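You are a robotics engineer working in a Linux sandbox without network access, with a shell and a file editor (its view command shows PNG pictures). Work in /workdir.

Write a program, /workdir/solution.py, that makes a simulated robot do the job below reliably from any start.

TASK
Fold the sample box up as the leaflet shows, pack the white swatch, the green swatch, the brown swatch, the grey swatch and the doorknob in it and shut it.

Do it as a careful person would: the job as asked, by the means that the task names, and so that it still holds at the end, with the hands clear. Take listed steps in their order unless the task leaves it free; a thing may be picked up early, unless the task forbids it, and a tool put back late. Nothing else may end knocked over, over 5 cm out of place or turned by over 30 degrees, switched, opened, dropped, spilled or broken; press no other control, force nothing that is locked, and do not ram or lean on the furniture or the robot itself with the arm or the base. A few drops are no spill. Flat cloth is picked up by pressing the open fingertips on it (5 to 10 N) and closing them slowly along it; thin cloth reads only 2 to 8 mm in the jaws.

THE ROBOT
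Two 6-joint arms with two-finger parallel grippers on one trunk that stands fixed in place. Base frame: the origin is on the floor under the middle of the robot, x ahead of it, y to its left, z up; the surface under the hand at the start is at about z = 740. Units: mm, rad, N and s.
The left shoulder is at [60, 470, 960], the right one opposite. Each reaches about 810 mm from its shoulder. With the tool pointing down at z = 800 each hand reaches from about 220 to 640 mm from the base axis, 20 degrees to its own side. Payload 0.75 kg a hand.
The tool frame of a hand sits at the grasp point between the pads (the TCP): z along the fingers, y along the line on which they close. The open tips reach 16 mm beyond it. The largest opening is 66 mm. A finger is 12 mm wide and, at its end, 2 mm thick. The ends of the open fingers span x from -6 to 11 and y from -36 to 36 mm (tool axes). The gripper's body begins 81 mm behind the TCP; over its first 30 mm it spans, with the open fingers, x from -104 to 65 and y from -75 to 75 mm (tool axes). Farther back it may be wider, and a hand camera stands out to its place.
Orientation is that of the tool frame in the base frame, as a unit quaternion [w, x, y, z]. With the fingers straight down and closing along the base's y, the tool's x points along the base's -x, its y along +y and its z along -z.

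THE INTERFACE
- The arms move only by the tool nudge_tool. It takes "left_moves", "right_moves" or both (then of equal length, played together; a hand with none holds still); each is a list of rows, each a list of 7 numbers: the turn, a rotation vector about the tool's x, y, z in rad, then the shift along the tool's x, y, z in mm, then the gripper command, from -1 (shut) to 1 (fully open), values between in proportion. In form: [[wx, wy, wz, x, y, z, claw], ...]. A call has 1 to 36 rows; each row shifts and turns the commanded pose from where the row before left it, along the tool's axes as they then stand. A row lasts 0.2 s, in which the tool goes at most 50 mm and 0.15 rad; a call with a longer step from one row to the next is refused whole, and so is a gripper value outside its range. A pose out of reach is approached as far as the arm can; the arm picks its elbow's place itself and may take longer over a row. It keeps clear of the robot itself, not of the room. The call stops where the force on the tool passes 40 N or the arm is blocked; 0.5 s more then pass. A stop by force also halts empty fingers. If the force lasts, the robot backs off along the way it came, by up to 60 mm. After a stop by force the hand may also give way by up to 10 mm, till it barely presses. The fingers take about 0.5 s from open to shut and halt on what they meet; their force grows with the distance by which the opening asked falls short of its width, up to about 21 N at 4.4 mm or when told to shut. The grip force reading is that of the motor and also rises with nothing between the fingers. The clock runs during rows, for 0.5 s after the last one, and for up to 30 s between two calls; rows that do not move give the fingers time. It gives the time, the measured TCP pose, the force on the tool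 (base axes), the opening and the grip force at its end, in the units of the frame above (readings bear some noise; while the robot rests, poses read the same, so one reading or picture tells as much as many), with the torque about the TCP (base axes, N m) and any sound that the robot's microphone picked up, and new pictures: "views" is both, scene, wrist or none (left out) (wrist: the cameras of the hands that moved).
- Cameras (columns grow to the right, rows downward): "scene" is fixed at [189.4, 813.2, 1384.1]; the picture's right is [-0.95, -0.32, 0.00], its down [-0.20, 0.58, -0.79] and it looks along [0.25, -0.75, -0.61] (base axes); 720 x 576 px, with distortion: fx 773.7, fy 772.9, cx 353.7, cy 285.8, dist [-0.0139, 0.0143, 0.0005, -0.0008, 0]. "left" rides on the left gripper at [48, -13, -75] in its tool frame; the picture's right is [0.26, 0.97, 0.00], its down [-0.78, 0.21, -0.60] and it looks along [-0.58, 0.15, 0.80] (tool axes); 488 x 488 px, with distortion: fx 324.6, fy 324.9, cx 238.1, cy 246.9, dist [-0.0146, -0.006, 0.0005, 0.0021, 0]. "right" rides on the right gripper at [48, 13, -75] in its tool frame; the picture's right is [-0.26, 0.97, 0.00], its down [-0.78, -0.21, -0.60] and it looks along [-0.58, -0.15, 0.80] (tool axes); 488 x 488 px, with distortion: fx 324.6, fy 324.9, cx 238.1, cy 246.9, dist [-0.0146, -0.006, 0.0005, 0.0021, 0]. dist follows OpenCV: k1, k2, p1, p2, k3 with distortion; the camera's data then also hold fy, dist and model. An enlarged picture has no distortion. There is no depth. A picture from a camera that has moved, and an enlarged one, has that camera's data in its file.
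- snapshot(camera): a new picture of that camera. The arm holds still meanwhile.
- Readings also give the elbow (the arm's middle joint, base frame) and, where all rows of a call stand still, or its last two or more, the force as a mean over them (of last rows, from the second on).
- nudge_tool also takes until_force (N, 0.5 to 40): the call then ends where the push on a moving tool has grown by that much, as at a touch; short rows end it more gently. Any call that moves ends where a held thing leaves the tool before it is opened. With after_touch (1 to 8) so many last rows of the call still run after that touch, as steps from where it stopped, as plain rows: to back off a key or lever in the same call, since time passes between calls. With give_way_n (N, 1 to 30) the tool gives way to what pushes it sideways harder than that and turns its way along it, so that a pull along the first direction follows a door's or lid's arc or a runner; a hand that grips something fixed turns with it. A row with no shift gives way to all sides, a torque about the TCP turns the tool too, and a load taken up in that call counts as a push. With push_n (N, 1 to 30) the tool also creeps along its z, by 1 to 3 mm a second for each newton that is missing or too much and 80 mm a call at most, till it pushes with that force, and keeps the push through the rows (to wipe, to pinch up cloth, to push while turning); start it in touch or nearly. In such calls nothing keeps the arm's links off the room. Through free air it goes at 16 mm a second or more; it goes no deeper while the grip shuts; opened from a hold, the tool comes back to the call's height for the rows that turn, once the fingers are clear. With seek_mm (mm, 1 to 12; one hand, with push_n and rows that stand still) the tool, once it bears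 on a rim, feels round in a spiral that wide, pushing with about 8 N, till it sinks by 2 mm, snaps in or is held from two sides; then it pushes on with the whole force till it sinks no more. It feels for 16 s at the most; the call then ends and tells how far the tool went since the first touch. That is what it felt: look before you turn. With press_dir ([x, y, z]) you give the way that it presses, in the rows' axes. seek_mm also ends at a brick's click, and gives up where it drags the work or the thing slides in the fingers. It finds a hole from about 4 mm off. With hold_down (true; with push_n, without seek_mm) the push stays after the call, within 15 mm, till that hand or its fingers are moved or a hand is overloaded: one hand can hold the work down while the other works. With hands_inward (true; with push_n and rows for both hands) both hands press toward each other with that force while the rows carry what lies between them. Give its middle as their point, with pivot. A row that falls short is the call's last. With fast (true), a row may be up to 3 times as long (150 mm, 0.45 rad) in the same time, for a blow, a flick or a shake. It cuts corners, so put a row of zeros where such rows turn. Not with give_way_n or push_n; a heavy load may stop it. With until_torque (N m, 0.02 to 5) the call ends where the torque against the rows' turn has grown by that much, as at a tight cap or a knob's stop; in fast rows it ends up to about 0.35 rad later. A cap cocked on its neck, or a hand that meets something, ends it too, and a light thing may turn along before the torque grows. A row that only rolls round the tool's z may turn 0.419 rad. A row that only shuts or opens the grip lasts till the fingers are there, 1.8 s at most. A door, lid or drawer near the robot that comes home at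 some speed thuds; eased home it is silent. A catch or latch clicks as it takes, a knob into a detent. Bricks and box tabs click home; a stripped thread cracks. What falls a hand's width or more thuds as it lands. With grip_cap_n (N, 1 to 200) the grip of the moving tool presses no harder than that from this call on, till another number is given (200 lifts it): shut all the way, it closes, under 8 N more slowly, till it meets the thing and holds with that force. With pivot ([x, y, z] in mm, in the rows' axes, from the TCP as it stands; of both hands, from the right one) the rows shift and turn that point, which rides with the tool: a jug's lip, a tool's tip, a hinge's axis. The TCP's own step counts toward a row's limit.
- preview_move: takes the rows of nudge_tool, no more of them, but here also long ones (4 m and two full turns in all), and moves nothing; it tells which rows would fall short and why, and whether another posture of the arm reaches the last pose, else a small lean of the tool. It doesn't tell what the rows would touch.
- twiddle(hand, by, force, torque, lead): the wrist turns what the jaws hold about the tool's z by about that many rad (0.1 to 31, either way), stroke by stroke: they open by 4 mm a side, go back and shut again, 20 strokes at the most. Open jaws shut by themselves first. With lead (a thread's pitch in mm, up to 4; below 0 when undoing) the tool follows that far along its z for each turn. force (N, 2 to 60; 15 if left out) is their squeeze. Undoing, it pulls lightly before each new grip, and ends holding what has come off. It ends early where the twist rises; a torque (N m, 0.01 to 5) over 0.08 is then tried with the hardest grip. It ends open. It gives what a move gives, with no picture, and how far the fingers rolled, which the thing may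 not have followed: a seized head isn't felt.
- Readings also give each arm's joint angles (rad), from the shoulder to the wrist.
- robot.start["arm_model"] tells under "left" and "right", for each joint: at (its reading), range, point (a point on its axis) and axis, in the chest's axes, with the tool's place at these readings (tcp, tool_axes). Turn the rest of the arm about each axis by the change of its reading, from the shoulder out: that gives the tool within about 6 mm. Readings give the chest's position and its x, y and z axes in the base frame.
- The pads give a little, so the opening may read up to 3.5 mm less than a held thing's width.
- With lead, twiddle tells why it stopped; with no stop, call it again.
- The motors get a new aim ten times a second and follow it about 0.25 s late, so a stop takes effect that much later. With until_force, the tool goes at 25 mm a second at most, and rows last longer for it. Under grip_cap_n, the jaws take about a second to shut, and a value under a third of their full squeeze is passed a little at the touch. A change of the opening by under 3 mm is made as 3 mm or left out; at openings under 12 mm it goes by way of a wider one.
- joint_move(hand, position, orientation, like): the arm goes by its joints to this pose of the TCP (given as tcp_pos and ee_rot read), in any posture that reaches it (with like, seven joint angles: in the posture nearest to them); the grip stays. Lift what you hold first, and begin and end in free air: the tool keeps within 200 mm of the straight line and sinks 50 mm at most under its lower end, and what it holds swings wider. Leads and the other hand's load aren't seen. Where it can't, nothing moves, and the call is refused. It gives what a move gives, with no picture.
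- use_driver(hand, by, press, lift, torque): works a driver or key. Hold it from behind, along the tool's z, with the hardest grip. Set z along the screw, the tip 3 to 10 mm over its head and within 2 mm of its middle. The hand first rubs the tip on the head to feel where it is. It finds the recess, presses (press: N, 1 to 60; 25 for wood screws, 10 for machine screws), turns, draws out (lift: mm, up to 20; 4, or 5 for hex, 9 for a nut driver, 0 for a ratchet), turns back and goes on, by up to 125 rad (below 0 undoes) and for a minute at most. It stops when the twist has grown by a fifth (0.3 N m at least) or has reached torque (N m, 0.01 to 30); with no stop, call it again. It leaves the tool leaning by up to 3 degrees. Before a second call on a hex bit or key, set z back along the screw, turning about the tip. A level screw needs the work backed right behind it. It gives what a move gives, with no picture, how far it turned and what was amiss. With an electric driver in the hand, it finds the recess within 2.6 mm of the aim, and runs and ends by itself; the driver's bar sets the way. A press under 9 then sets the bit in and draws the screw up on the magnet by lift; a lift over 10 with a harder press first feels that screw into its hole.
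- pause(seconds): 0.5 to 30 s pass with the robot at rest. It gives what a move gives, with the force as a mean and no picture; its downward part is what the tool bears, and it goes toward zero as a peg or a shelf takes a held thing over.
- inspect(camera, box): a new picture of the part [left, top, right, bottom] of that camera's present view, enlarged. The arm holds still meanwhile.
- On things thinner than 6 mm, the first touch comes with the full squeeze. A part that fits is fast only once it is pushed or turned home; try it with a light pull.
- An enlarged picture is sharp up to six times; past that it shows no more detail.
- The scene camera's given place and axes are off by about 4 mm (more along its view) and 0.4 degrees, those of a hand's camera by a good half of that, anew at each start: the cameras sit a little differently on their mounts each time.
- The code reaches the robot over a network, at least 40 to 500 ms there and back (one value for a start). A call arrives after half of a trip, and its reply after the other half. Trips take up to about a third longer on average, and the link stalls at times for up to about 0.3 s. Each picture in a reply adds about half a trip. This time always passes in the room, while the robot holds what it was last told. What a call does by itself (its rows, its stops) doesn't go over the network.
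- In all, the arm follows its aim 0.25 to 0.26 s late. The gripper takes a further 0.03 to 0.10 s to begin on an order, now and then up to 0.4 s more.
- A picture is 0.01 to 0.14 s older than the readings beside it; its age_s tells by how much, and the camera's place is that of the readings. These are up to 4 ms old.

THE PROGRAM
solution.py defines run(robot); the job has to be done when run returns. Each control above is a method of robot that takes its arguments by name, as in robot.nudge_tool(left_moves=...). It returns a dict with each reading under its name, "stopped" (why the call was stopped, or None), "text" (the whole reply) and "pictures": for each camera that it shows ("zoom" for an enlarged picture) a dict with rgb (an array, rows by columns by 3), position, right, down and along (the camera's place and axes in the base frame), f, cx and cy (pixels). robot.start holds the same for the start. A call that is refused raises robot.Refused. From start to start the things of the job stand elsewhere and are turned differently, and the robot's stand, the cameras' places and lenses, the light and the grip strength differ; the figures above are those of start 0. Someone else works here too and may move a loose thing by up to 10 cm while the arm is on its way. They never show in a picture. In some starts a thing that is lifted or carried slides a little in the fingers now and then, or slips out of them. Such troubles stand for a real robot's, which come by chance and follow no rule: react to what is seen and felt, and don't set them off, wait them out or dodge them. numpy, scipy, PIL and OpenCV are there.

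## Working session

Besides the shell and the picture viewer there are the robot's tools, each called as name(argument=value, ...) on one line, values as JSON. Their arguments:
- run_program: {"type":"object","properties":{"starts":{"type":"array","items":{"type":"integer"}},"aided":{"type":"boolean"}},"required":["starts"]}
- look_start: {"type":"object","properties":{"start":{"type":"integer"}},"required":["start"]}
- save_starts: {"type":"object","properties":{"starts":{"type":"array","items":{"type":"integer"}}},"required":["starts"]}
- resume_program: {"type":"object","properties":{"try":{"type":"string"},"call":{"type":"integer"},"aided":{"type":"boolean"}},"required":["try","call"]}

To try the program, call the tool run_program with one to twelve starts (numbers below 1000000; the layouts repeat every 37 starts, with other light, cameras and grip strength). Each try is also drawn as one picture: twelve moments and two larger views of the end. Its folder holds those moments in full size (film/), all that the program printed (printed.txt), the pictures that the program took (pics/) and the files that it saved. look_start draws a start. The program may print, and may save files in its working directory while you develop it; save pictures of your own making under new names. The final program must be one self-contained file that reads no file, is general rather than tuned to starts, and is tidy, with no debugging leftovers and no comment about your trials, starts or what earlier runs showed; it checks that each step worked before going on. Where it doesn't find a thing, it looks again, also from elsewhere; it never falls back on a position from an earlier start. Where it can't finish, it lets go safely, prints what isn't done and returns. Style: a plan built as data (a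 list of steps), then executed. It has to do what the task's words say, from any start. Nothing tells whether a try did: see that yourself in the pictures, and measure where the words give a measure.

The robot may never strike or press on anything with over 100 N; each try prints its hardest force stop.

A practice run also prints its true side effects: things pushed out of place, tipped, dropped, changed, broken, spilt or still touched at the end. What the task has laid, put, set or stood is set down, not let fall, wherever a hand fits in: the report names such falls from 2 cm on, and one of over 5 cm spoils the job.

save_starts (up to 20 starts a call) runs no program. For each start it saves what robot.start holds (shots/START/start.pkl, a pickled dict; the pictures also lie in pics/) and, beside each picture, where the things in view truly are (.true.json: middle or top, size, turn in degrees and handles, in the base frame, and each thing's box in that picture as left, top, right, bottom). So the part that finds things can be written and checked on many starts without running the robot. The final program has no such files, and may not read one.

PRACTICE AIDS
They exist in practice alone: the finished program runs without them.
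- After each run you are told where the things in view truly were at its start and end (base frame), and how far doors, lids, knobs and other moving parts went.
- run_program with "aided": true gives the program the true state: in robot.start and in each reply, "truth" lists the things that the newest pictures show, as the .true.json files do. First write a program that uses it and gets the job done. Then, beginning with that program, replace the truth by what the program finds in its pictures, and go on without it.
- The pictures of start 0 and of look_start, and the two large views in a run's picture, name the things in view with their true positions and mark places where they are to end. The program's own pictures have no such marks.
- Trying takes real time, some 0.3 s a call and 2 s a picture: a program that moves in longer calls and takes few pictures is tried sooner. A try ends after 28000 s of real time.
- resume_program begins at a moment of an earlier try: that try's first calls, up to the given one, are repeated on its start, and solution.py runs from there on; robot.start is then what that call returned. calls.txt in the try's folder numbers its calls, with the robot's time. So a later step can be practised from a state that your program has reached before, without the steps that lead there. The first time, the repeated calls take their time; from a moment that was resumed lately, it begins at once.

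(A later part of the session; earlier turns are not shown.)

run_program(starts=[115,121,124,125,126,127,128,129,130,131,132,133], aided=true)

```text
start 115: the program ran to its end; ended at 380 s after 216 calls; force stops 0; side effects: none; picture: runs/076_start115/film.png
truly, at the start (base frame, mm): sample box middle [484.0, 71.0, 741.0], turned 157.0 degrees; white swatch middle [312.0, 304.0, 749.0], turned -2.0 degrees; sample box inside top [484.0, 70.0, 743.0], turned 157.0 degrees; green swatch middle [417.0, 392.0, 749.0], turned -6.0 degrees; brown swatch middle [536.0, 405.0, 749.0], turned -44.0 degrees; grey swatch middle [391.0, -368.0, 749.0], turned 113.0 degrees; doorknob middle [586.0, -402.0, 751.0], turned -33.0 degrees; sample box right lid wing middle [280.0, -94.0, 741.0], turned to 0.0 degrees (shut 90.0, open 0.0); sample box lid middle [393.0, -139.0, 741.0], turned to 0.0 degrees (shut 90.0, open 0.0); sample box right back ear middle [317.0, 16.0, 741.0], turned to 0.0 degrees (shut 90.0, open 0.0); sample box back wall middle [438.0, -37.0, 741.0], turned to -0.0 degrees (shut 90.0, open 0.0); sample box lid flap middle [351.0, -238.0, 741.0], turned to 0.0 degrees (shut 90.0, open 0.0); sample box right side middle [363.0, 124.0, 741.0], turned to 0.0 degrees (shut 90.0, open 0.0); sample box left lid wing middle [504.0, -191.0, 741.0], turned to 0.0 degrees (shut 90.0, open 0.0); sample box left back ear middle [559.0, -88.0, 741.0], turned to 0.0 degrees (shut 90.0, open 0.0); sample box right front ear middle [410.0, 231.0, 741.0], turned to -0.0 degrees (shut 90.0, open 0.0)
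truly, at the end (base frame, mm): sample box middle [511.0, 75.0, 742.0], turned 159.0 degrees; white swatch middle [313.0, 397.0, 749.0], turned 1.0 degrees; sample box inside top [510.0, 73.0, 743.0], turned 159.0 degrees; green swatch middle [418.0, 411.0, 749.0], turned 0.0 degrees; brown swatch middle [536.0, 405.0, 749.0], turned -44.0 degrees; grey swatch middle [396.0, -466.0, 749.0], turned 1.0 degrees; doorknob middle [586.0, -402.0, 751.0], turned -33.0 degrees; sample box lid flap middle [388.0, -239.0, 742.0], turned to 0.0 degrees (shut 90.0, open 0.0); sample box right front ear middle [431.0, 232.0, 742.0], turned to 0.0 degrees (shut 90.0, open 0.0); sample box right side middle [388.0, 123.0, 742.0], turned to 0.1 degrees (shut 90.0, open 0.0); sample box lid middle [427.0, -139.0, 742.0], turned to -0.1 degrees (shut 90.0, open 0.0); sample box left lid wing middle [539.0, -187.0, 742.0], turned to 0.0 degrees (shut 90.0, open 0.0); sample box inner wall middle [575.0, 237.0, 742.0], turned to -0.0 degrees (shut 90.0, open 0.0); sample box wall top middle [564.0, 211.0, 742.0], turned to -0.0 degrees (shut 90.0, open 0.0); sample box front wall middle [554.0, 184.0, 742.0], turned to 0.2 degrees (shut 90.0, open 0.0); sample box right back ear middle [345.0, 14.0, 742.0], turned to 0.1 degrees (shut 90.0, open 0.0)
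truly, parts that move: sample box right lid wing turns from 90 (shut) to 0 (open) degrees: 0 at the start, 0 to 0 on the way, 0 at the end; sample box lid turns from 90 (shut) to 0 (open) degrees: 0 at the start, -0.1 to 0 on the way, -0.1 at the end; sample box right back ear turns from 90 (shut) to 0 (open) degrees: 0 at the start, 0 to 0.1 on the way, 0.1 at the end; sample box back wall turns from 90 (shut) to 0 (open) degrees: -0 at the start, -0 to 0.1 on the way, 0 at the end; sample box lid flap turns from 90 (shut) to 0 (open) degrees: 0 at the start, 0 to 0 on the way, 0 at the end; sample box right side turns from 90 (shut) to 0 (open) degrees: 0 at the start, 0 to 0.1 on the way, 0.1 at the end; sample box left lid wing turns from 90 (shut) to 0 (open) degrees: 0 at the start, 0 to 0 on the way, 0 at the end; sample box left back ear turns from 90 (shut) to 0 (open) degrees: 0 at the start, 0 to 0 on the way, 0 at the end
Trying to raise the first side wall: the near side does not stay up.
Trying to raise the first side wall: neither side wall can be reached.
Trying to raise the first side wall: neither side wall can be reached.
Trying to raise the first side wall: neither side wall can be reached.
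Trying to raise the first side wall: neither side wall can be reached.
Not done: raise the first side wall; raise the near side wall; raise the far side wall; turn in the far front ear; turn in the near front ear; turn in

start 121: the program ran to its end; ended at 1602 s after 780 calls; force stops 0; side effects: none; picture: runs/076_start121/film.png
truly, at the start (base frame, mm): sample box middle [416.0, 82.0, 741.0], turned 152.0 degrees; white swatch middle [298.0, 438.0, 749.0], turned 47.0 degrees; sample box inside top [415.0, 80.0, 743.0], turned 152.0 degrees; green swatch middle [250.0, 271.0, 749.0], turned 71.0 degrees; brown swatch middle [483.0, 398.0, 749.0], turned -129.0 degrees; grey swatch middle [582.0, -405.0, 749.0], turned -110.0 degrees; doorknob middle [272.0, -370.0, 751.0], turned -65.0 degrees; sample box lid middle [310.0, -122.0, 741.0], turned to 0.0 degrees (shut 90.0, open 0.0); sample box right lid wing middle [200.0, -68.0, 741.0], turned to 0.0 degrees (shut 90.0, open 0.0); sample box back wall middle [362.0, -22.0, 741.0], turned to -0.0 degrees (shut 90.0, open 0.0); sample box right back ear middle [245.0, 39.0, 741.0], turned to 0.0 degrees (shut 90.0, open 0.0); sample box right side middle [299.0, 143.0, 741.0], turned to 0.0 degrees (shut 90.0, open 0.0); sample box lid flap middle [260.0, -217.0, 741.0], turned to 0.0 degrees (shut 90.0, open 0.0); sample box right front ear middle [353.0, 247.0, 741.0], turned to -0.0 degrees (shut 90.0, open 0.0); sample box left lid wing middle [417.0, -181.0, 741.0], turned to 0.0 degrees (shut 90.0, open 0.0); sample box left back ear middle [479.0, -83.0, 741.0], turned to 0.0 degrees (shut 90.0, open 0.0)
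truly, at the end (base frame, mm): sample box middle [394.0, -9.0, 741.0], turned 180.0 degrees; sample box back wall middle [394.0, -102.0, 767.0], turned to 87.4 degrees (shut 90.0, open 0.0); sample box wall top middle [395.0, 79.0, 793.0], turned to 82.2 degrees (shut 90.0, open 0.0); sample box front wall middle [395.0, 83.0, 767.0], turned to 89.5 degrees (shut 90.0, open 0.0); sample box lid flap middle [395.0, 71.0, 777.0], turned to 88.8 degrees (shut 90.0, open 0.0); sample box inner wall middle [395.0, 76.0, 768.0], turned to 96.9 degrees (shut 90.0, open 0.0); sample box right lid wing middle [295.0, -12.0, 776.0], turned to 96.2 degrees (shut 90.0, open 0.0); sample box lid middle [394.0, -16.0, 796.0], turned to 90.5 degrees (shut 90.0, open 0.0); sample box right side middle [288.0, -9.0, 767.0], turned to 89.2 degrees (shut 90.0, open 0.0)
truly, parts that move: sample box lid turns from 90 (shut) to 0 (open) degrees: 0 at the start, -0.7 to 90.5 on the way, 90.5 at the end; sample box right lid wing turns from 90 (shut) to 0 (open) degrees: 0 at the start, 0 to 163.9 on the way, 96.2 at the end; sample box back wall turns from 90 (shut) to 0 (open) degrees: -0 at the start, -1 to 90.5 on the way, 87.4 at the end; sample box right back ear turns from 90 (shut) to 0 (open) degrees: 0 at the start, -0.1 to 154.7 on the way, 89.4 at the end; sample box right side turns from 90 (shut) to 0 (open) degrees: 0 at the start, 0 to 133.5 on the way, 89.2 at the end; sample box lid flap turns from 90 (shut) to 0 (open) degrees: 0 at the start, 0 to 126.5 on the way, 88.8 at the end; sample box right front ear turns from 90 (shut) to 0 (open) degrees: -0 at the start, -0 to 132.7 on the way, 89.6 at the end; sample box left lid wing turns from 90 (shut) to 0 (open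) degrees: 0 at the start, 0 to 161.3 on the way, 94.8 at the end
Trying to see that the doorknob is out of the way: the doorknob is not where it was.
The box is folded, packed and shut.

start 124: the program ran to its end; ended at 1881 s after 869 calls; force stops 0; side effects: none; picture: runs/076_start124/film.png
truly, at the start (base frame, mm): sample box middle [411.0, 78.0, 741.0], turned 174.0 degrees; white swatch middle [613.0, 299.0, 749.0], turned -159.0 degrees; green swatch middle [434.0, 439.0, 749.0], turned 64.0 degrees; brown swatch middle [697.0, 458.0, 749.0], turned 86.0 degrees; grey swatch middle [537.0, -316.0, 749.0], turned 67.0 degrees; doorknob middle [365.0, -399.0, 751.0], turned 82.0 degrees; sample box inner wall middle [429.0, 251.0, 741.0], turned to -0.0 degrees (shut 90.0, open 0.0); sample box wall top middle [426.0, 223.0, 741.0], turned to -0.0 degrees (shut 90.0, open 0.0); sample box front wall middle [423.0, 195.0, 741.0], turned to -0.0 degrees (shut 90.0, open 0.0); sample box right front ear middle [292.0, 209.0, 741.0], turned to -0.0 degrees (shut 90.0, open 0.0); sample box right back ear middle [267.0, -24.0, 741.0], turned to 0.0 degrees (shut 90.0, open 0.0); sample box right lid wing middle [265.0, -140.0, 741.0], turned to 0.0 degrees (shut 90.0, open 0.0); sample box back wall middle [398.0, -39.0, 741.0], turned to -0.0 degrees (shut 90.0, open 0.0); sample box left front ear middle [554.0, 181.0, 741.0], turned to -0.0 degrees (shut 90.0, open 0.0); sample box lid middle [386.0, -150.0, 741.0], turned to 0.0 degrees (shut 90.0, open 0.0); sample box right side middle [279.0, 92.0, 741.0], turned to 0.0 degrees (shut 90.0, open 0.0)
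truly, at the end (base frame, mm): sample box middle [288.0, 270.0, 741.0], turned -176.0 degrees; white swatch middle [345.0, 297.0, 752.0], turned -177.0 degrees; sample box inside top [288.0, 269.0, 743.0], turned -176.0 degrees; green swatch middle [247.0, 288.0, 752.0], turned 3.0 degrees; brown swatch middle [236.0, 224.0, 752.0], turned -87.0 degrees; grey swatch middle [454.0, -48.0, 749.0], turned 91.0 degrees; doorknob middle [362.0, -459.0, 751.0], turned 82.0 degrees; sample box left back ear middle [373.0, 187.0, 768.0], turned to 89.4 degrees (shut 90.0, open 0.0); sample box left lid wing middle [404.0, 51.0, 787.0], turned to 92.9 degrees (shut 90.0, open 0.0); sample box back wall middle [296.0, 154.0, 747.0], turned to 12.8 degrees (shut 90.0, open 0.0); sample box right back ear middle [216.0, 177.0, 767.0], turned to 90.3 degrees (shut 90.0, open 0.0); sample box lid middle [304.0, 44.0, 767.0], turned to -3.5 degrees (shut 90.0, open 0.0); sample box left side middle [395.0, 278.0, 767.0], turned to 88.8 degrees (shut 90.0, open 0.0); sample box right lid wing middle [204.0, 37.0, 787.0], turned to 96.1 degrees (shut 90.0, open 0.0); sample box lid flap middle [310.0, -45.0, 801.0], turned to 68.8 degrees (shut 90.0, open 0.0); sample box wall top middle [282.0, 359.0, 793.0], turned to 81.1 degrees (shut 90.0, open 0.0)
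truly, parts that move: sample box inner wall turns from 90 (shut) to 0 (open) degrees: -0 at the start, -0.2 to 109 on the way, 98 at the end; sample box wall top turns from 90 (shut) to 0 (open) degrees: -0 at the start, -0.1 to 108.9 on the way, 81.1 at the end; sample box front wall turns from 90 (shut) to 0 (open) degrees: -0 at the start, -1.9 to 90.7 on the way, 89.5 at the end; sample box right front ear turns from 90 (shut) to 0 (open) degrees: -0 at the start, -1.3 to 132.1 on the way, 89.6 at the end; sample box right back ear turns from 90 (shut) to 0 (open) degrees: 0 at the start, -1.3 to 155.2 on the way, 90.3 at the end; sample box right lid wing turns from 90 (shut) to 0 (open) degrees: 0 at the start, 0 to 164.6 on the way, 96.1 at the end; sample box back wall turns from 90 (shut) to 0 (open) degrees: -0 at the start, -0.7 to 34.7 on the way, 12.8 at the end; sample box left front ear turns from 90 (shut) to 0 (open) degrees: -0 at the start, -1.1 to 132.6 on the way, 89.6 at the end
Trying to turn in the far back ear: the right arm cannot follow its path.
Trying to fold in the near wing: the near wing does not stay up.
Trying to pack the brown swatch: the brown swatch is not where it was.
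Trying to pack the grey swatch: the box is not where it was.
Trying to pack the grey swatch: the box is not to be seen as it should be.
Trying to pack the grey swatch: the box is not to be seen as it should be.
Trying to pack the grey swatch: the box is not to be seen as it should be.
Trying to pack the grey swatch: the box is not to be seen as it should be.

start 125: the program ran to its end; ended at 1583 s after 820 calls; force stops 0; side effects: none; picture: runs/076_start125/film.png
truly, at the start (base frame, mm): sample box middle [403.0, 16.0, 741.0], turned 163.0 degrees; white swatch middle [396.0, 282.0, 749.0], turned 152.0 degrees; sample box inside top [402.0, 15.0, 743.0], turned 163.0 degrees; green swatch middle [334.0, 420.0, 749.0], turned -68.0 degrees; brown swatch middle [582.0, 312.0, 749.0], turned -23.0 degrees; grey swatch middle [678.0, -449.0, 749.0], turned -2.0 degrees; sample box right front ear middle [311.0, 168.0, 741.0], turned to -0.0 degrees (shut 90.0, open 0.0); sample box back wall middle [368.0, -96.0, 741.0], turned to -0.0 degrees (shut 90.0, open 0.0); sample box lid middle [334.0, -202.0, 741.0], turned to 0.0 degrees (shut 90.0, open 0.0); sample box right side middle [276.0, 56.0, 741.0], turned to 0.0 degrees (shut 90.0, open 0.0); sample box front wall middle [437.0, 128.0, 741.0], turned to -0.0 degrees (shut 90.0, open 0.0); sample box wall top middle [446.0, 156.0, 741.0], turned to -0.0 degrees (shut 90.0, open 0.0); sample box inner wall middle [454.0, 183.0, 741.0], turned to -0.0 degrees (shut 90.0, open 0.0); sample box right back ear middle [242.0, -56.0, 741.0], turned to 0.0 degrees (shut 90.0, open 0.0); sample box right lid wing middle [217.0, -169.0, 741.0], turned to 0.0 degrees (shut 90.0,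 open 0.0); sample box left lid wing middle [450.0, -242.0, 741.0], turned to 0.0 degrees (shut 90.0, open 0.0)
truly, at the end (base frame, mm): sample box middle [401.0, -16.0, 741.0], turned 179.0 degrees; sample box right back ear middle [321.0, -103.0, 767.0], turned to 89.4 degrees (shut 90.0, open 0.0); sample box back wall middle [399.0, -109.0, 767.0], turned to 87.4 degrees (shut 90.0, open 0.0); sample box wall top middle [403.0, 73.0, 793.0], turned to 85.4 degrees (shut 90.0, open 0.0); sample box front wall middle [403.0, 76.0, 767.0], turned to 89.5 degrees (shut 90.0, open 0.0); sample box lid flap middle [403.0, 64.0, 777.0], turned to 88.8 degrees (shut 90.0, open 0.0); sample box inner wall middle [403.0, 69.0, 768.0], turned to 93.8 degrees (shut 90.0, open 0.0); sample box right lid wing middle [301.0, -17.0, 776.0], turned to 95.7 degrees (shut 90.0, open 0.0); sample box lid middle [401.0, -23.0, 795.0], turned to 90.6 degrees (shut 90.0, open 0.0); sample box right side middle [294.0, -14.0, 767.0], turned to 89.2 degrees (shut 90.0, open 0.0)
truly, parts that move: sample box right front ear turns from 90 (shut) to 0 (open) degrees: -0 at the start, -0.1 to 132.3 on the way, 89.6 at the end; sample box back wall turns from 90 (shut) to 0 (open) degrees: -0 at the start, -1 to 90.5 on the way, 87.4 at the end; sample box lid turns from 90 (shut) to 0 (open) degrees: 0 at the start, -0.7 to 90.6 on the way, 90.6 at the end; sample box right side turns from 90 (shut) to 0 (open) degrees: 0 at the start, 0 to 132.4 on the way, 89.2 at the end; sample box front wall turns from 90 (shut) to 0 (open) degrees: -0 at the start, -0.6 to 90.7 on the way, 89.5 at the end; sample box wall top turns from 90 (shut) to 0 (open) degrees: -0 at the start, -0.1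 to 108 on the way, 85.4 at the end; sample box inner wall turns from 90 (shut) to 0 (open) degrees: -0 at the start, -0.1 to 109.6 on the way, 93.8 at the end; sample box right back ear turns from 90 (shut) to 0 (open) degrees: 0 at the start, 0 to 155.2 on the way, 89.4 at the end
Trying to see that the white swatch is out of the way: the white swatch is not where it was.
Trying to see that the white swatch is out of the way: something slipped out of the left hand.
Trying to pack the brown swatch: the brown swatch is not where it was.
Trying to pack the doorknob: something slipped out of the right hand.
The box is folded, packed and shut.

start 126: the program ran to its end; ended at 1665 s after 722 calls; force stops 0; side effects: none; picture: runs/076_start126/film.png
truly, at the start (base frame, mm): sample box middle [388.0, 27.0, 741.0], turned -151.0 degrees; white swatch middle [551.0, 411.0, 749.0], turned 169.0 degrees; sample box inside top [389.0, 26.0, 743.0], turned -151.0 degrees; green swatch middle [509.0, 305.0, 749.0], turned 60.0 degrees; brown swatch middle [404.0, 490.0, 749.0], turned -108.0 degrees; grey swatch middle [334.0, -377.0, 749.0], turned -45.0 degrees; doorknob middle [505.0, -394.0, 751.0], turned 142.0 degrees; sample box right back ear middle [329.0, -139.0, 741.0], turned to 0.0 degrees (shut 90.0, open 0.0); sample box left front ear middle [447.0, 194.0, 741.0], turned to -0.0 degrees (shut 90.0, open 0.0); sample box right side middle [272.0, -37.0, 741.0], turned to 0.0 degrees (shut 90.0, open 0.0); sample box back wall middle [445.0, -75.0, 741.0], turned to -0.0 degrees (shut 90.0, open 0.0); sample box right lid wing middle [394.0, -235.0, 741.0], turned to 0.0 degrees (shut 90.0, open 0.0); sample box inner wall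 middle [304.0, 180.0, 741.0], turned to -0.0 degrees (shut 90.0, open 0.0); sample box wall top middle [317.0, 155.0, 741.0], turned to -0.0 degrees (shut 90.0, open 0.0); sample box lid middle [499.0, -173.0, 741.0], turned to 0.0 degrees (shut 90.0, open 0.0); sample box front wall middle [331.0, 130.0, 741.0], turned to -0.0 degrees (shut 90.0, open 0.0)
truly, at the end (base frame, mm): sample box inside top [396.0, -14.0, 743.0], turned 179.0 degrees; sample box right back ear middle [317.0, -100.0, 767.0], turned to 89.7 degrees (shut 90.0, open 0.0); sample box back wall middle [395.0, -104.0, 767.0], turned to 89.6 degrees (shut 90.0, open 0.0); sample box wall top middle [397.0, 76.0, 792.0], turned to 90.6 degrees (shut 90.0, open 0.0); sample box front wall middle [397.0, 79.0, 767.0], turned to 89.4 degrees (shut 90.0, open 0.0); sample box inner wall middle [397.0, 72.0, 767.0], turned to 88.6 degrees (shut 90.0, open 0.0); sample box lid flap middle [397.0, 69.0, 765.0], turned to 87.7 degrees (shut 90.0, open 0.0); sample box right lid wing middle [296.0, -14.0, 769.0], turned to 95.1 degrees (shut 90.0, open 0.0); sample box lid middle [396.0, -18.0, 789.0], turned to 92.5 degrees (shut 90.0, open 0.0); sample box right side middle [289.0, -11.0, 767.0], turned to 89.5 degrees (shut 90.0, open 0.0)
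truly, parts that move: sample box right back ear turns from 90 (shut) to 0 (open) degrees: 0 at the start, -0.5 to 155 on the way, 89.7 at the end; sample box left front ear turns from 90 (shut) to 0 (open) degrees: -0 at the start, -0.3 to 132.6 on the way, 89.6 at the end; sample box right side turns from 90 (shut) to 0 (open) degrees: 0 at the start, 0 to 134 on the way, 89.5 at the end; sample box back wall turns from 90 (shut) to 0 (open) degrees: -0 at the start, -0.9 to 90.5 on the way, 89.6 at the end; sample box right lid wing turns from 90 (shut) to 0 (open) degrees: 0 at the start, 0 to 162.5 on the way, 95.1 at the end; sample box inner wall turns from 90 (shut) to 0 (open) degrees: -0 at the start, -0.3 to 109.4 on the way, 88.6 at the end; sample box wall top turns from 90 (shut) to 0 (open) degrees: -0 at the start, -0.1 to 108.6 on the way, 90.6 at the end; sample box lid turns from 90 (shut) to 0 (open) degrees: 0 at the start, -0.7 to 92.5 on the way, 92.5 at the end
The box is folded, packed and shut.

start 127: the program ran to its end; ended at 1522 s after 746 calls; force stops 0; side effects: none; picture: runs/076_start127/film.png
truly, at the start (base frame, mm): sample box middle [425.0, -66.0, 741.0], turned 171.0 degrees; white swatch middle [402.0, 326.0, 749.0], turned 107.0 degrees; sample box inside top [425.0, -68.0, 743.0], turned 171.0 degrees; green swatch middle [539.0, 330.0, 749.0], turned 141.0 degrees; brown swatch middle [491.0, 231.0, 749.0], turned -160.0 degrees; grey swatch middle [347.0, -542.0, 749.0], turned -1.0 degrees; doorknob middle [459.0, -584.0, 751.0], turned -50.0 degrees; sample box right front ear middle [315.0, 71.0, 741.0], turned to -0.0 degrees (shut 90.0, open 0.0); sample box inner wall middle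 [454.0, 106.0, 741.0], turned to -0.0 degrees (shut 90.0, open 0.0); sample box wall top middle [450.0, 78.0, 741.0], turned to -0.0 degrees (shut 90.0, open 0.0); sample box front wall middle [445.0, 50.0, 741.0], turned to -0.0 degrees (shut 90.0, open 0.0); sample box right side middle [295.0, -44.0, 741.0], turned to 0.0 degrees (shut 90.0, open 0.0); sample box lid middle [388.0, -292.0, 741.0], turned to 0.0 degrees (shut 90.0, open 0.0); sample box back wall middle [406.0, -182.0, 741.0], turned to -0.0 degrees (shut 90.0, open 0.0); sample box right lid wing middle [267.0, -276.0, 741.0], turned to 0.0 degrees (shut 90.0, open 0.0); sample box lid flap middle [370.0, -398.0, 741.0], turned to 0.0 degrees (shut 90.0, open 0.0)
truly, at the end (base frame, mm): sample box middle [404.0, -12.0, 741.0], turned -180.0 degrees; sample box right back ear middle [327.0, -100.0, 767.0], turned to 90.1 degrees (shut 90.0, open 0.0); sample box back wall middle [405.0, -105.0, 767.0], turned to 87.6 degrees (shut 90.0, open 0.0); sample box wall top middle [404.0, 77.0, 792.0], turned to 94.0 degrees (shut 90.0, open 0.0); sample box front wall middle [404.0, 80.0, 767.0], turned to 89.5 degrees (shut 90.0, open 0.0); sample box inner wall middle [404.0, 73.0, 767.0], turned to 85.2 degrees (shut 90.0, open 0.0); sample box lid flap middle [404.0, 68.0, 772.0], turned to 87.4 degrees (shut 90.0, open 0.0); sample box right lid wing middle [305.0, -16.0, 773.0], turned to 96.3 degrees (shut 90.0, open 0.0); sample box lid middle [405.0, -19.0, 793.0], turned to 92.2 degrees (shut 90.0, open 0.0); sample box right side middle [298.0, -12.0, 767.0], turned to 89.7 degrees (shut 90.0, open 0.0)
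truly, parts that move: sample box right front ear turns from 90 (shut) to 0 (open) degrees: -0 at the start, -1.8 to 131.7 on the way, 89.6 at the end; sample box inner wall turns from 90 (shut) to 0 (open) degrees: -0 at the start, -1.3 to 109.1 on the way, 85.2 at the end; sample box wall top turns from 90 (shut) to 0 (open) degrees: -0 at the start, -0.1 to 112.9 on the way, 94 at the end; sample box front wall turns from 90 (shut) to 0 (open) degrees: -0 at the start, -0.4 to 90.5 on the way, 89.5 at the end; sample box right side turns from 90 (shut) to 0 (open) degrees: 0 at the start, 0 to 135.3 on the way, 89.7 at the end; sample box lid turns from 90 (shut) to 0 (open) degrees: 0 at the start, -0.7 to 92.2 on the way, 92.2 at the end; sample box back wall turns from 90 (shut) to 0 (open) degrees: -0 at the start, -0.6 to 90.5 on the way, 87.6 at the end; sample box right lid wing turns from 90 (shut) to 0 (open) degrees: 0 at the start, 0 to 165.4 on the way, 96.3 at the end
The box is folded, packed and shut.

start 128: the program ran to its end; ended at 1699 s after 742 calls; force stops 0; side effects: none; picture: runs/076_start128/film.png
truly, at the start (base frame, mm): sample box middle [458.0, -19.0, 741.0], turned -179.0 degrees; white swatch middle [418.0, 391.0, 749.0], turned 132.0 degrees; sample box inside top [458.0, -20.0, 743.0], turned -179.0 degrees; green swatch middle [637.0, 257.0, 749.0], turned 26.0 degrees; brown swatch middle [619.0, 448.0, 749.0], turned 170.0 degrees; grey swatch middle [321.0, -448.0, 749.0], turned 26.0 degrees; doorknob middle [287.0, -359.0, 751.0], turned -81.0 degrees; sample box right back ear middle [328.0, -138.0, 741.0], turned to 0.0 degrees (shut 90.0, open 0.0); sample box right side middle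 [326.0, -21.0, 741.0], turned to 0.0 degrees (shut 90.0, open 0.0); sample box back wall middle [460.0, -136.0, 741.0], turned to -0.0 degrees (shut 90.0, open 0.0); sample box right lid wing middle [341.0, -254.0, 741.0], turned to 0.0 degrees (shut 90.0, open 0.0); sample box right front ear middle [324.0, 96.0, 741.0], turned to -0.0 degrees (shut 90.0, open 0.0); sample box lid middle [463.0, -248.0, 741.0], turned to 0.0 degrees (shut 90.0, open 0.0); sample box inner wall middle [455.0, 156.0, 741.0], turned to -0.0 degrees (shut 90.0, open 0.0); sample box wall top middle [455.0, 128.0, 741.0], turned to -0.0 degrees (shut 90.0, open 0.0); sample box front wall middle [456.0, 99.0, 741.0], turned to -0.0 degrees (shut 90.0, open 0.0)
truly, at the end (base frame, mm): sample box inside top [397.0, -13.0, 743.0], turned -179.0 degrees; sample box right back ear middle [320.0, -100.0, 767.0], turned to 89.7 degrees (shut 90.0, open 0.0); sample box back wall middle [398.0, -104.0, 767.0], turned to 88.4 degrees (shut 90.0, open 0.0); sample box wall top middle [396.0, 77.0, 792.0], turned to 92.6 degrees (shut 90.0, open 0.0); sample box front wall middle [396.0, 81.0, 767.0], turned to 89.5 degrees (shut 90.0, open 0.0); sample box inner wall middle [397.0, 73.0, 767.0], turned to 86.6 degrees (shut 90.0, open 0.0); sample box lid flap middle [397.0, 69.0, 765.0], turned to 86.2 degrees (shut 90.0, open 0.0); sample box right lid wing middle [298.0, -16.0, 769.0], turned to 96.1 degrees (shut 90.0, open 0.0); sample box right side middle [291.0, -12.0, 767.0], turned to 89.6 degrees (shut 90.0, open 0.0); sample box lid middle [397.0, -18.0, 789.0], turned to 93.7 degrees (shut 90.0, open 0.0)
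truly, parts that move: sample box right back ear turns from 90 (shut) to 0 (open) degrees: 0 at the start, -2.2 to 154.6 on the way, 89.7 at the end; sample box right side turns from 90 (shut) to 0 (open) degrees: 0 at the start, 0 to 135.2 on the way, 89.6 at the end; sample box back wall turns from 90 (shut) to 0 (open) degrees: -0 at the start, -0.8 to 90.5 on the way, 88.4 at the end; sample box right lid wing turns from 90 (shut) to 0 (open) degrees: 0 at the start, 0 to 166.2 on the way, 96.1 at the end; sample box right front ear turns from 90 (shut) to 0 (open) degrees: -0 at the start, -2.2 to 131 on the way, 89.6 at the end; sample box lid turns from 90 (shut) to 0 (open) degrees: 0 at the start, -0.7 to 93.7 on the way, 93.7 at the end; sample box inner wall turns from 90 (shut) to 0 (open) degrees: -0 at the start, -0.2 to 109.3 on the way, 86.6 at the end; sample box wall top turns from 90 (shut) to 0 (open) degrees: -0 at the start, -0.1 to 106.7 on the way, 92.6 at the end
The box is folded, packed and shut.

start 129: the program ran to its end; ended at 1576 s after 708 calls; force stops 1, the hardest at 42 N; side effects: none; picture: runs/076_start129/film.png
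truly, at the start (base frame, mm): sample box middle [405.0, 181.0, 741.0], turned -176.0 degrees; white swatch middle [286.0, 532.0, 749.0], turned 45.0 degrees; green swatch middle [470.0, 532.0, 749.0], turned -21.0 degrees; brown swatch middle [335.0, 440.0, 749.0], turned 11.0 degrees; grey swatch middle [298.0, -364.0, 749.0], turned -107.0 degrees; doorknob middle [387.0, -272.0, 751.0], turned 79.0 degrees; sample box right back ear middle [280.0, 57.0, 741.0], turned to 0.0 degrees (shut 90.0, open 0.0); sample box right lid wing middle [297.0, -59.0, 741.0], turned to 0.0 degrees (shut 90.0, open 0.0); sample box inner wall middle [394.0, 355.0, 741.0], turned to -0.0 degrees (shut 90.0, open 0.0); sample box back wall middle [412.0, 64.0, 741.0], turned to -0.0 degrees (shut 90.0, open 0.0); sample box right side middle [273.0, 173.0, 741.0], turned to 0.0 degrees (shut 90.0, open 0.0); sample box wall top middle [396.0, 327.0, 741.0], turned to -0.0 degrees (shut 90.0, open 0.0); sample box lid middle [419.0, -48.0, 741.0], turned to 0.0 degrees (shut 90.0, open 0.0); sample box front wall middle [398.0, 298.0, 741.0], turned to -0.0 degrees (shut 90.0, open 0.0); sample box right front ear middle [266.0, 290.0, 741.0], turned to -0.0 degrees (shut 90.0, open 0.0); sample box lid flap middle [425.0, -155.0, 741.0], turned to 0.0 degrees (shut 90.0, open 0.0)
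truly, at the end (base frame, mm): sample box middle [405.0, -6.0, 741.0], turned -180.0 degrees; sample box right back ear middle [327.0, -95.0, 767.0], turned to 90.7 degrees (shut 90.0, open 0.0); sample box back wall middle [405.0, -98.0, 767.0], turned to 89.3 degrees (shut 90.0, open 0.0); sample box wall top middle [405.0, 82.0, 793.0], turned to 90.4 degrees (shut 90.0, open 0.0); sample box front wall middle [405.0, 85.0, 767.0], turned to 89.4 degrees (shut 90.0, open 0.0); sample box inner wall middle [405.0, 78.0, 767.0], turned to 88.8 degrees (shut 90.0, open 0.0); sample box lid flap middle [405.0, 75.0, 771.0], turned to 89.2 degrees (shut 90.0, open 0.0); sample box right lid wing middle [305.0, -9.0, 772.0], turned to 95.1 degrees (shut 90.0, open 0.0); sample box lid middle [405.0, -12.0, 792.0], turned to 90.8 degrees (shut 90.0, open 0.0); sample box right side middle [298.0, -7.0, 767.0], turned to 89.3 degrees (shut 90.0, open 0.0)
truly, parts that move: sample box right back ear turns from 90 (shut) to 0 (open) degrees: 0 at the start, -1.8 to 154.9 on the way, 90.7 at the end; sample box right lid wing turns from 90 (shut) to 0 (open) degrees: 0 at the start, 0 to 163.4 on the way, 95.1 at the end; sample box inner wall turns from 90 (shut) to 0 (open) degrees: -0 at the start, -0.2 to 109.7 on the way, 88.8 at the end; sample box back wall turns from 90 (shut) to 0 (open) degrees: -0 at the start, -1.5 to 90.5 on the way, 89.3 at the end; sample box right side turns from 90 (shut) to 0 (open) degrees: 0 at the start, 0 to 135.2 on the way, 89.3 at the end; sample box wall top turns from 90 (shut) to 0 (open) degrees: -0 at the start, -0.1 to 106.4 on the way, 90.4 at the end; sample box lid turns from 90 (shut) to 0 (open) degrees: 0 at the start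, -0.7 to 90.8 on the way, 90.8 at the end; sample box front wall turns from 90 (shut) to 0 (open) degrees: -0 at the start, -0.7 to 92.1 on the way, 89.4 at the end
Trying to fold in the near wing: the right hand met something hard.
The box is folded, packed and shut.

start 130: the program ran to its end; ended at 1665 s after 772 calls; force stops 0; side effects: none; picture: runs/076_start130/film.png
truly, at the start (base frame, mm): sample box middle [392.0, 41.0, 741.0], turned -178.0 degrees; white swatch middle [297.0, 423.0, 749.0], turned -152.0 degrees; sample box inside top [392.0, 40.0, 743.0], turned -178.0 degrees; green swatch middle [504.0, 297.0, 749.0], turned 6.0 degrees; brown swatch middle [409.0, 383.0, 749.0], turned -108.0 degrees; grey swatch middle [584.0, -351.0, 749.0], turned -122.0 degrees; doorknob middle [443.0, -378.0, 751.0], turned 36.0 degrees; sample box back wall middle [395.0, -76.0, 741.0], turned to -0.0 degrees (shut 90.0, open 0.0); sample box right back ear middle [263.0, -79.0, 741.0], turned to 0.0 degrees (shut 90.0, open 0.0); sample box inner wall middle [387.0, 216.0, 741.0], turned to -0.0 degrees (shut 90.0, open 0.0); sample box lid middle [398.0, -188.0, 741.0], turned to 0.0 degrees (shut 90.0, open 0.0); sample box wall top middle [388.0, 188.0, 741.0], turned to -0.0 degrees (shut 90.0, open 0.0); sample box right lid wing middle [276.0, -194.0, 741.0], turned to 0.0 degrees (shut 90.0, open 0.0); sample box front wall middle [389.0, 159.0, 741.0], turned to -0.0 degrees (shut 90.0, open 0.0); sample box right side middle [260.0, 38.0, 741.0], turned to 0.0 degrees (shut 90.0, open 0.0); sample box right front ear middle [257.0, 155.0, 741.0], turned to -0.0 degrees (shut 90.0, open 0.0)
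truly, at the end (base frame, mm): sample box middle [401.0, -11.0, 741.0], turned -180.0 degrees; sample box right back ear middle [323.0, -99.0, 767.0], turned to 90.3 degrees (shut 90.0, open 0.0); sample box back wall middle [401.0, -104.0, 767.0], turned to 87.6 degrees (shut 90.0, open 0.0); sample box wall top middle [401.0, 77.0, 792.0], turned to 93.3 degrees (shut 90.0, open 0.0); sample box front wall middle [401.0, 81.0, 767.0], turned to 89.5 degrees (shut 90.0, open 0.0); sample box inner wall middle [401.0, 74.0, 767.0], turned to 85.9 degrees (shut 90.0, open 0.0); sample box lid flap middle [401.0, 69.0, 773.0], turned to 87.8 degrees (shut 90.0, open 0.0); sample box right lid wing middle [301.0, -15.0, 774.0], turned to 96.6 degrees (shut 90.0, open 0.0); sample box lid middle [401.0, -18.0, 793.0], turned to 91.8 degrees (shut 90.0, open 0.0); sample box right side middle [294.0, -11.0, 767.0], turned to 89.7 degrees (shut 90.0, open 0.0)
truly, parts that move: sample box back wall turns from 90 (shut) to 0 (open) degrees: -0 at the start, -0.7 to 90.5 on the way, 87.6 at the end; sample box right back ear turns from 90 (shut) to 0 (open) degrees: 0 at the start, -0.4 to 154.9 on the way, 90.3 at the end; sample box inner wall turns from 90 (shut) to 0 (open) degrees: -0 at the start, -0.2 to 109.5 on the way, 85.9 at the end; sample box lid turns from 90 (shut) to 0 (open) degrees: 0 at the start, -0.8 to 91.8 on the way, 91.8 at the end; sample box wall top turns from 90 (shut) to 0 (open) degrees: -0 at the start, -0.1 to 103 on the way, 93.3 at the end; sample box right lid wing turns from 90 (shut) to 0 (open) degrees: 0 at the start, 0 to 165.4 on the way, 96.6 at the end; sample box front wall turns from 90 (shut) to 0 (open) degrees: -0 at the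 start, -0.1 to 90.7 on the way, 89.5 at the end; sample box right side turns from 90 (shut) to 0 (open) degrees: 0 at the start, 0 to 133.5 on the way, 89.7 at the end
Trying to see that the green swatch is out of the way: the green swatch is not where it was.
The box is folded, packed and shut.

start 131: the program ran to its end; ended at 1699 s after 802 calls; force stops 0; side effects: none; picture: runs/076_start131/film.png
truly, at the start (base frame, mm): sample box middle [467.0, 37.0, 741.0], turned 157.0 degrees; white swatch middle [357.0, 305.0, 749.0], turned -123.0 degrees; sample box inside top [467.0, 35.0, 743.0], turned 157.0 degrees; green swatch middle [666.0, 257.0, 749.0], turned -138.0 degrees; brown swatch middle [555.0, 410.0, 749.0], turned -24.0 degrees; grey swatch middle [568.0, -425.0, 749.0], turned 90.0 degrees; doorknob middle [408.0, -363.0, 751.0], turned -82.0 degrees; sample box right front ear middle [391.0, 196.0, 741.0], turned to -0.0 degrees (shut 90.0, open 0.0); sample box right lid wing middle [265.0, -130.0, 741.0], turned to 0.0 degrees (shut 90.0, open 0.0); sample box lid middle [378.0, -175.0, 741.0], turned to 0.0 degrees (shut 90.0, open 0.0); sample box right side middle [346.0, 88.0, 741.0], turned to 0.0 degrees (shut 90.0, open 0.0); sample box back wall middle [422.0, -72.0, 741.0], turned to -0.0 degrees (shut 90.0, open 0.0); sample box right back ear middle [300.0, -20.0, 741.0], turned to 0.0 degrees (shut 90.0, open 0.0); sample box lid flap middle [337.0, -274.0, 741.0], turned to 0.0 degrees (shut 90.0, open 0.0); sample box front wall middle [513.0, 145.0, 741.0], turned to -0.0 degrees (shut 90.0, open 0.0); sample box wall top middle [524.0, 171.0, 741.0], turned to -0.0 degrees (shut 90.0, open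 0.0)
truly, at the end (base frame, mm): sample box right back ear middle [328.0, -104.0, 767.0], turned to 89.6 degrees (shut 90.0, open 0.0); sample box back wall middle [406.0, -107.0, 767.0], turned to 89.6 degrees (shut 90.0, open 0.0); sample box wall top middle [404.0, 73.0, 793.0], turned to 88.7 degrees (shut 90.0, open 0.0); sample box front wall middle [404.0, 77.0, 767.0], turned to 89.4 degrees (shut 90.0, open 0.0); sample box inner wall middle [404.0, 69.0, 768.0], turned to 90.5 degrees (shut 90.0, open 0.0); sample box lid flap middle [404.0, 66.0, 771.0], turned to 89.7 degrees (shut 90.0, open 0.0); sample box right lid wing middle [306.0, -18.0, 773.0], turned to 97.0 degrees (shut 90.0, open 0.0); sample box lid middle [405.0, -21.0, 792.0], turned to 90.4 degrees (shut 90.0, open 0.0); sample box right side middle [298.0, -16.0, 767.0], turned to 89.2 degrees (shut 90.0, open 0.0)
truly, parts that move: sample box right front ear turns from 90 (shut) to 0 (open) degrees: -0 at the start, -2 to 132.2 on the way, 89.6 at the end; sample box right lid wing turns from 90 (shut) to 0 (open) degrees: 0 at the start, 0 to 165.8 on the way, 97 at the end; sample box lid turns from 90 (shut) to 0 (open) degrees: 0 at the start, -0.8 to 90.4 on the way, 90.4 at the end; sample box right side turns from 90 (shut) to 0 (open) degrees: 0 at the start, 0 to 134.7 on the way, 89.2 at the end; sample box back wall turns from 90 (shut) to 0 (open) degrees: -0 at the start, -0.9 to 90.5 on the way, 89.6 at the end; sample box right back ear turns from 90 (shut) to 0 (open) degrees: 0 at the start, -1.9 to 154.8 on the way, 89.6 at the end; sample box lid flap turns from 90 (shut) to 0 (open) degrees: 0 at the start, 0 to 122.3 on the way, 89.7 at the end; sample box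 front wall turns from 90 (shut) to 0 (open) degrees: -0 at the start, -2.9 to 91.6 on the way, 89.4 at the end
The box is folded, packed and shut.

start 132: the program ran to its end; ended at 1584 s after 765 calls; force stops 0; side effects: none; picture: runs/076_start132/film.png
truly, at the start (base frame, mm): sample box middle [441.0, 108.0, 741.0], turned 158.0 degrees; white swatch middle [278.0, 393.0, 749.0], turned -15.0 degrees; sample box inside top [441.0, 107.0, 743.0], turned 158.0 degrees; green swatch middle [415.0, 393.0, 749.0], turned 16.0 degrees; brown swatch middle [524.0, 395.0, 749.0], turned 146.0 degrees; grey swatch middle [449.0, -431.0, 749.0], turned -126.0 degrees; doorknob middle [328.0, -353.0, 751.0], turned 51.0 degrees; sample box right front ear middle [363.0, 267.0, 741.0], turned to -0.0 degrees (shut 90.0, open 0.0); sample box right side middle [319.0, 158.0, 741.0], turned to 0.0 degrees (shut 90.0, open 0.0); sample box right lid wing middle [241.0, -62.0, 741.0], turned to 0.0 degrees (shut 90.0, open 0.0); sample box lid middle [356.0, -104.0, 741.0], turned to 0.0 degrees (shut 90.0, open 0.0); sample box right back ear middle [275.0, 49.0, 741.0], turned to 0.0 degrees (shut 90.0, open 0.0); sample box front wall middle [485.0, 217.0, 741.0], turned to -0.0 degrees (shut 90.0, open 0.0); sample box wall top middle [496.0, 244.0, 741.0], turned to -0.0 degrees (shut 90.0, open 0.0); sample box back wall middle [397.0, 0.0, 741.0], turned to -0.0 degrees (shut 90.0, open 0.0); sample box inner wall middle [506.0, 270.0, 741.0], turned to -0.0 degrees (shut 90.0, open 0.0)
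truly, at the end (base frame, mm): sample box right back ear middle [323.0, -99.0, 767.0], turned to 90.1 degrees (shut 90.0, open 0.0); sample box back wall middle [401.0, -103.0, 767.0], turned to 90.2 degrees (shut 90.0, open 0.0); sample box wall top middle [402.0, 77.0, 793.0], turned to 85.0 degrees (shut 90.0, open 0.0); sample box front wall middle [402.0, 80.0, 767.0], turned to 89.5 degrees (shut 90.0, open 0.0); sample box inner wall middle [402.0, 73.0, 768.0], turned to 94.2 degrees (shut 90.0, open 0.0); sample box lid flap middle [402.0, 70.0, 772.0], turned to 90.7 degrees (shut 90.0, open 0.0); sample box right lid wing middle [302.0, -12.0, 773.0], turned to 96.1 degrees (shut 90.0, open 0.0); sample box lid middle [402.0, -16.0, 793.0], turned to 89.4 degrees (shut 90.0, open 0.0); sample box right side middle [295.0, -11.0, 767.0], turned to 89.2 degrees (shut 90.0, open 0.0)
truly, parts that move: sample box right front ear turns from 90 (shut) to 0 (open) degrees: -0 at the start, -0.4 to 132.3 on the way, 89.6 at the end; sample box right side turns from 90 (shut) to 0 (open) degrees: 0 at the start, 0 to 133.9 on the way, 89.2 at the end; sample box right lid wing turns from 90 (shut) to 0 (open) degrees: 0 at the start, 0 to 163.5 on the way, 96.1 at the end; sample box lid turns from 90 (shut) to 0 (open) degrees: 0 at the start, -0.7 to 89.4 on the way, 89.4 at the end; sample box right back ear turns from 90 (shut) to 0 (open) degrees: 0 at the start, -0.5 to 155.3 on the way, 90.1 at the end; sample box front wall turns from 90 (shut) to 0 (open) degrees: -0 at the start, -1.5 to 90.9 on the way, 89.5 at the end; sample box wall top turns from 90 (shut) to 0 (open) degrees: -0 at the start, -0.1 to 109 on the way, 85 at the end; sample box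 back wall turns from 90 (shut) to 0 (open) degrees: -0 at the start, -1 to 90.5 on the way, 90.2 at the end
Trying to pack the white swatch: something slipped out of the left hand.
The box is folded, packed and shut.

start 133: the program ran to its end; ended at 1476 s after 737 calls; force stops 0; side effects: none; picture: runs/076_start133/film.png
truly, at the start (base frame, mm): sample box middle [458.0, 121.0, 741.0], turned -179.0 degrees; white swatch middle [330.0, 514.0, 749.0], turned 175.0 degrees; sample box inside top [458.0, 119.0, 743.0], turned -179.0 degrees; green swatch middle [429.0, 378.0, 749.0], turned -99.0 degrees; brown swatch middle [516.0, 551.0, 749.0], turned 108.0 degrees; grey swatch middle [675.0, -279.0, 749.0], turned -179.0 degrees; doorknob middle [343.0, -290.0, 751.0], turned 160.0 degrees; sample box inner wall middle [455.0, 295.0, 741.0], turned to -0.0 degrees (shut 90.0, open 0.0); sample box right front ear middle [324.0, 235.0, 741.0], turned to -0.0 degrees (shut 90.0, open 0.0); sample box right back ear middle [329.0, 1.0, 741.0], turned to 0.0 degrees (shut 90.0, open 0.0); sample box wall top middle [455.0, 267.0, 741.0], turned to -0.0 degrees (shut 90.0, open 0.0); sample box front wall middle [456.0, 238.0, 741.0], turned to -0.0 degrees (shut 90.0, open 0.0); sample box right lid wing middle [342.0, -115.0, 741.0], turned to 0.0 degrees (shut 90.0, open 0.0); sample box right side middle [326.0, 118.0, 741.0], turned to 0.0 degrees (shut 90.0, open 0.0); sample box back wall middle [461.0, 3.0, 741.0], turned to -0.0 degrees (shut 90.0, open 0.0); sample box lid middle [464.0, -109.0, 741.0], turned to 0.0 degrees (shut 90.0, open 0.0)
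truly, at the end (base frame, mm): sample box inside top [403.0, -16.0, 743.0], turned 180.0 degrees; sample box right back ear middle [325.0, -102.0, 767.0], turned to 89.9 degrees (shut 90.0, open 0.0); sample box back wall middle [403.0, -105.0, 767.0], turned to 90.3 degrees (shut 90.0, open 0.0); sample box wall top middle [403.0, 75.0, 792.0], turned to 91.2 degrees (shut 90.0, open 0.0); sample box front wall middle [403.0, 78.0, 767.0], turned to 89.4 degrees (shut 90.0, open 0.0); sample box inner wall middle [403.0, 71.0, 767.0], turned to 88.0 degrees (shut 90.0, open 0.0); sample box lid flap middle [403.0, 67.0, 765.0], turned to 88.3 degrees (shut 90.0, open 0.0); sample box right lid wing middle [303.0, -16.0, 769.0], turned to 96.4 degrees (shut 90.0, open 0.0); sample box lid middle [403.0, -19.0, 789.0], turned to 91.9 degrees (shut 90.0, open 0.0); sample box right side middle [296.0, -14.0, 767.0], turned to 89.5 degrees (shut 90.0, open 0.0)
truly, parts that move: sample box inner wall turns from 90 (shut) to 0 (open) degrees: -0 at the start, -0.4 to 109.3 on the way, 88 at the end; sample box right front ear turns from 90 (shut) to 0 (open) degrees: -0 at the start, -0 to 132.7 on the way, 89.6 at the end; sample box right back ear turns from 90 (shut) to 0 (open) degrees: 0 at the start, -0.1 to 154.6 on the way, 89.9 at the end; sample box wall top turns from 90 (shut) to 0 (open) degrees: -0 at the start, -0.2 to 108.2 on the way, 91.2 at the end; sample box front wall turns from 90 (shut) to 0 (open) degrees: -0 at the start, -3.6 to 90.7 on the way, 89.4 at the end; sample box right lid wing turns from 90 (shut) to 0 (open) degrees: 0 at the start, 0 to 165.2 on the way, 96.4 at the end; sample box right side turns from 90 (shut) to 0 (open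) degrees: 0 at the start, 0 to 132.1 on the way, 89.5 at the end; sample box back wall turns from 90 (shut) to 0 (open) degrees: -0 at the start, -0.9 to 90.5 on the way, 90.3 at the end
The box is folded, packed and shut.
```

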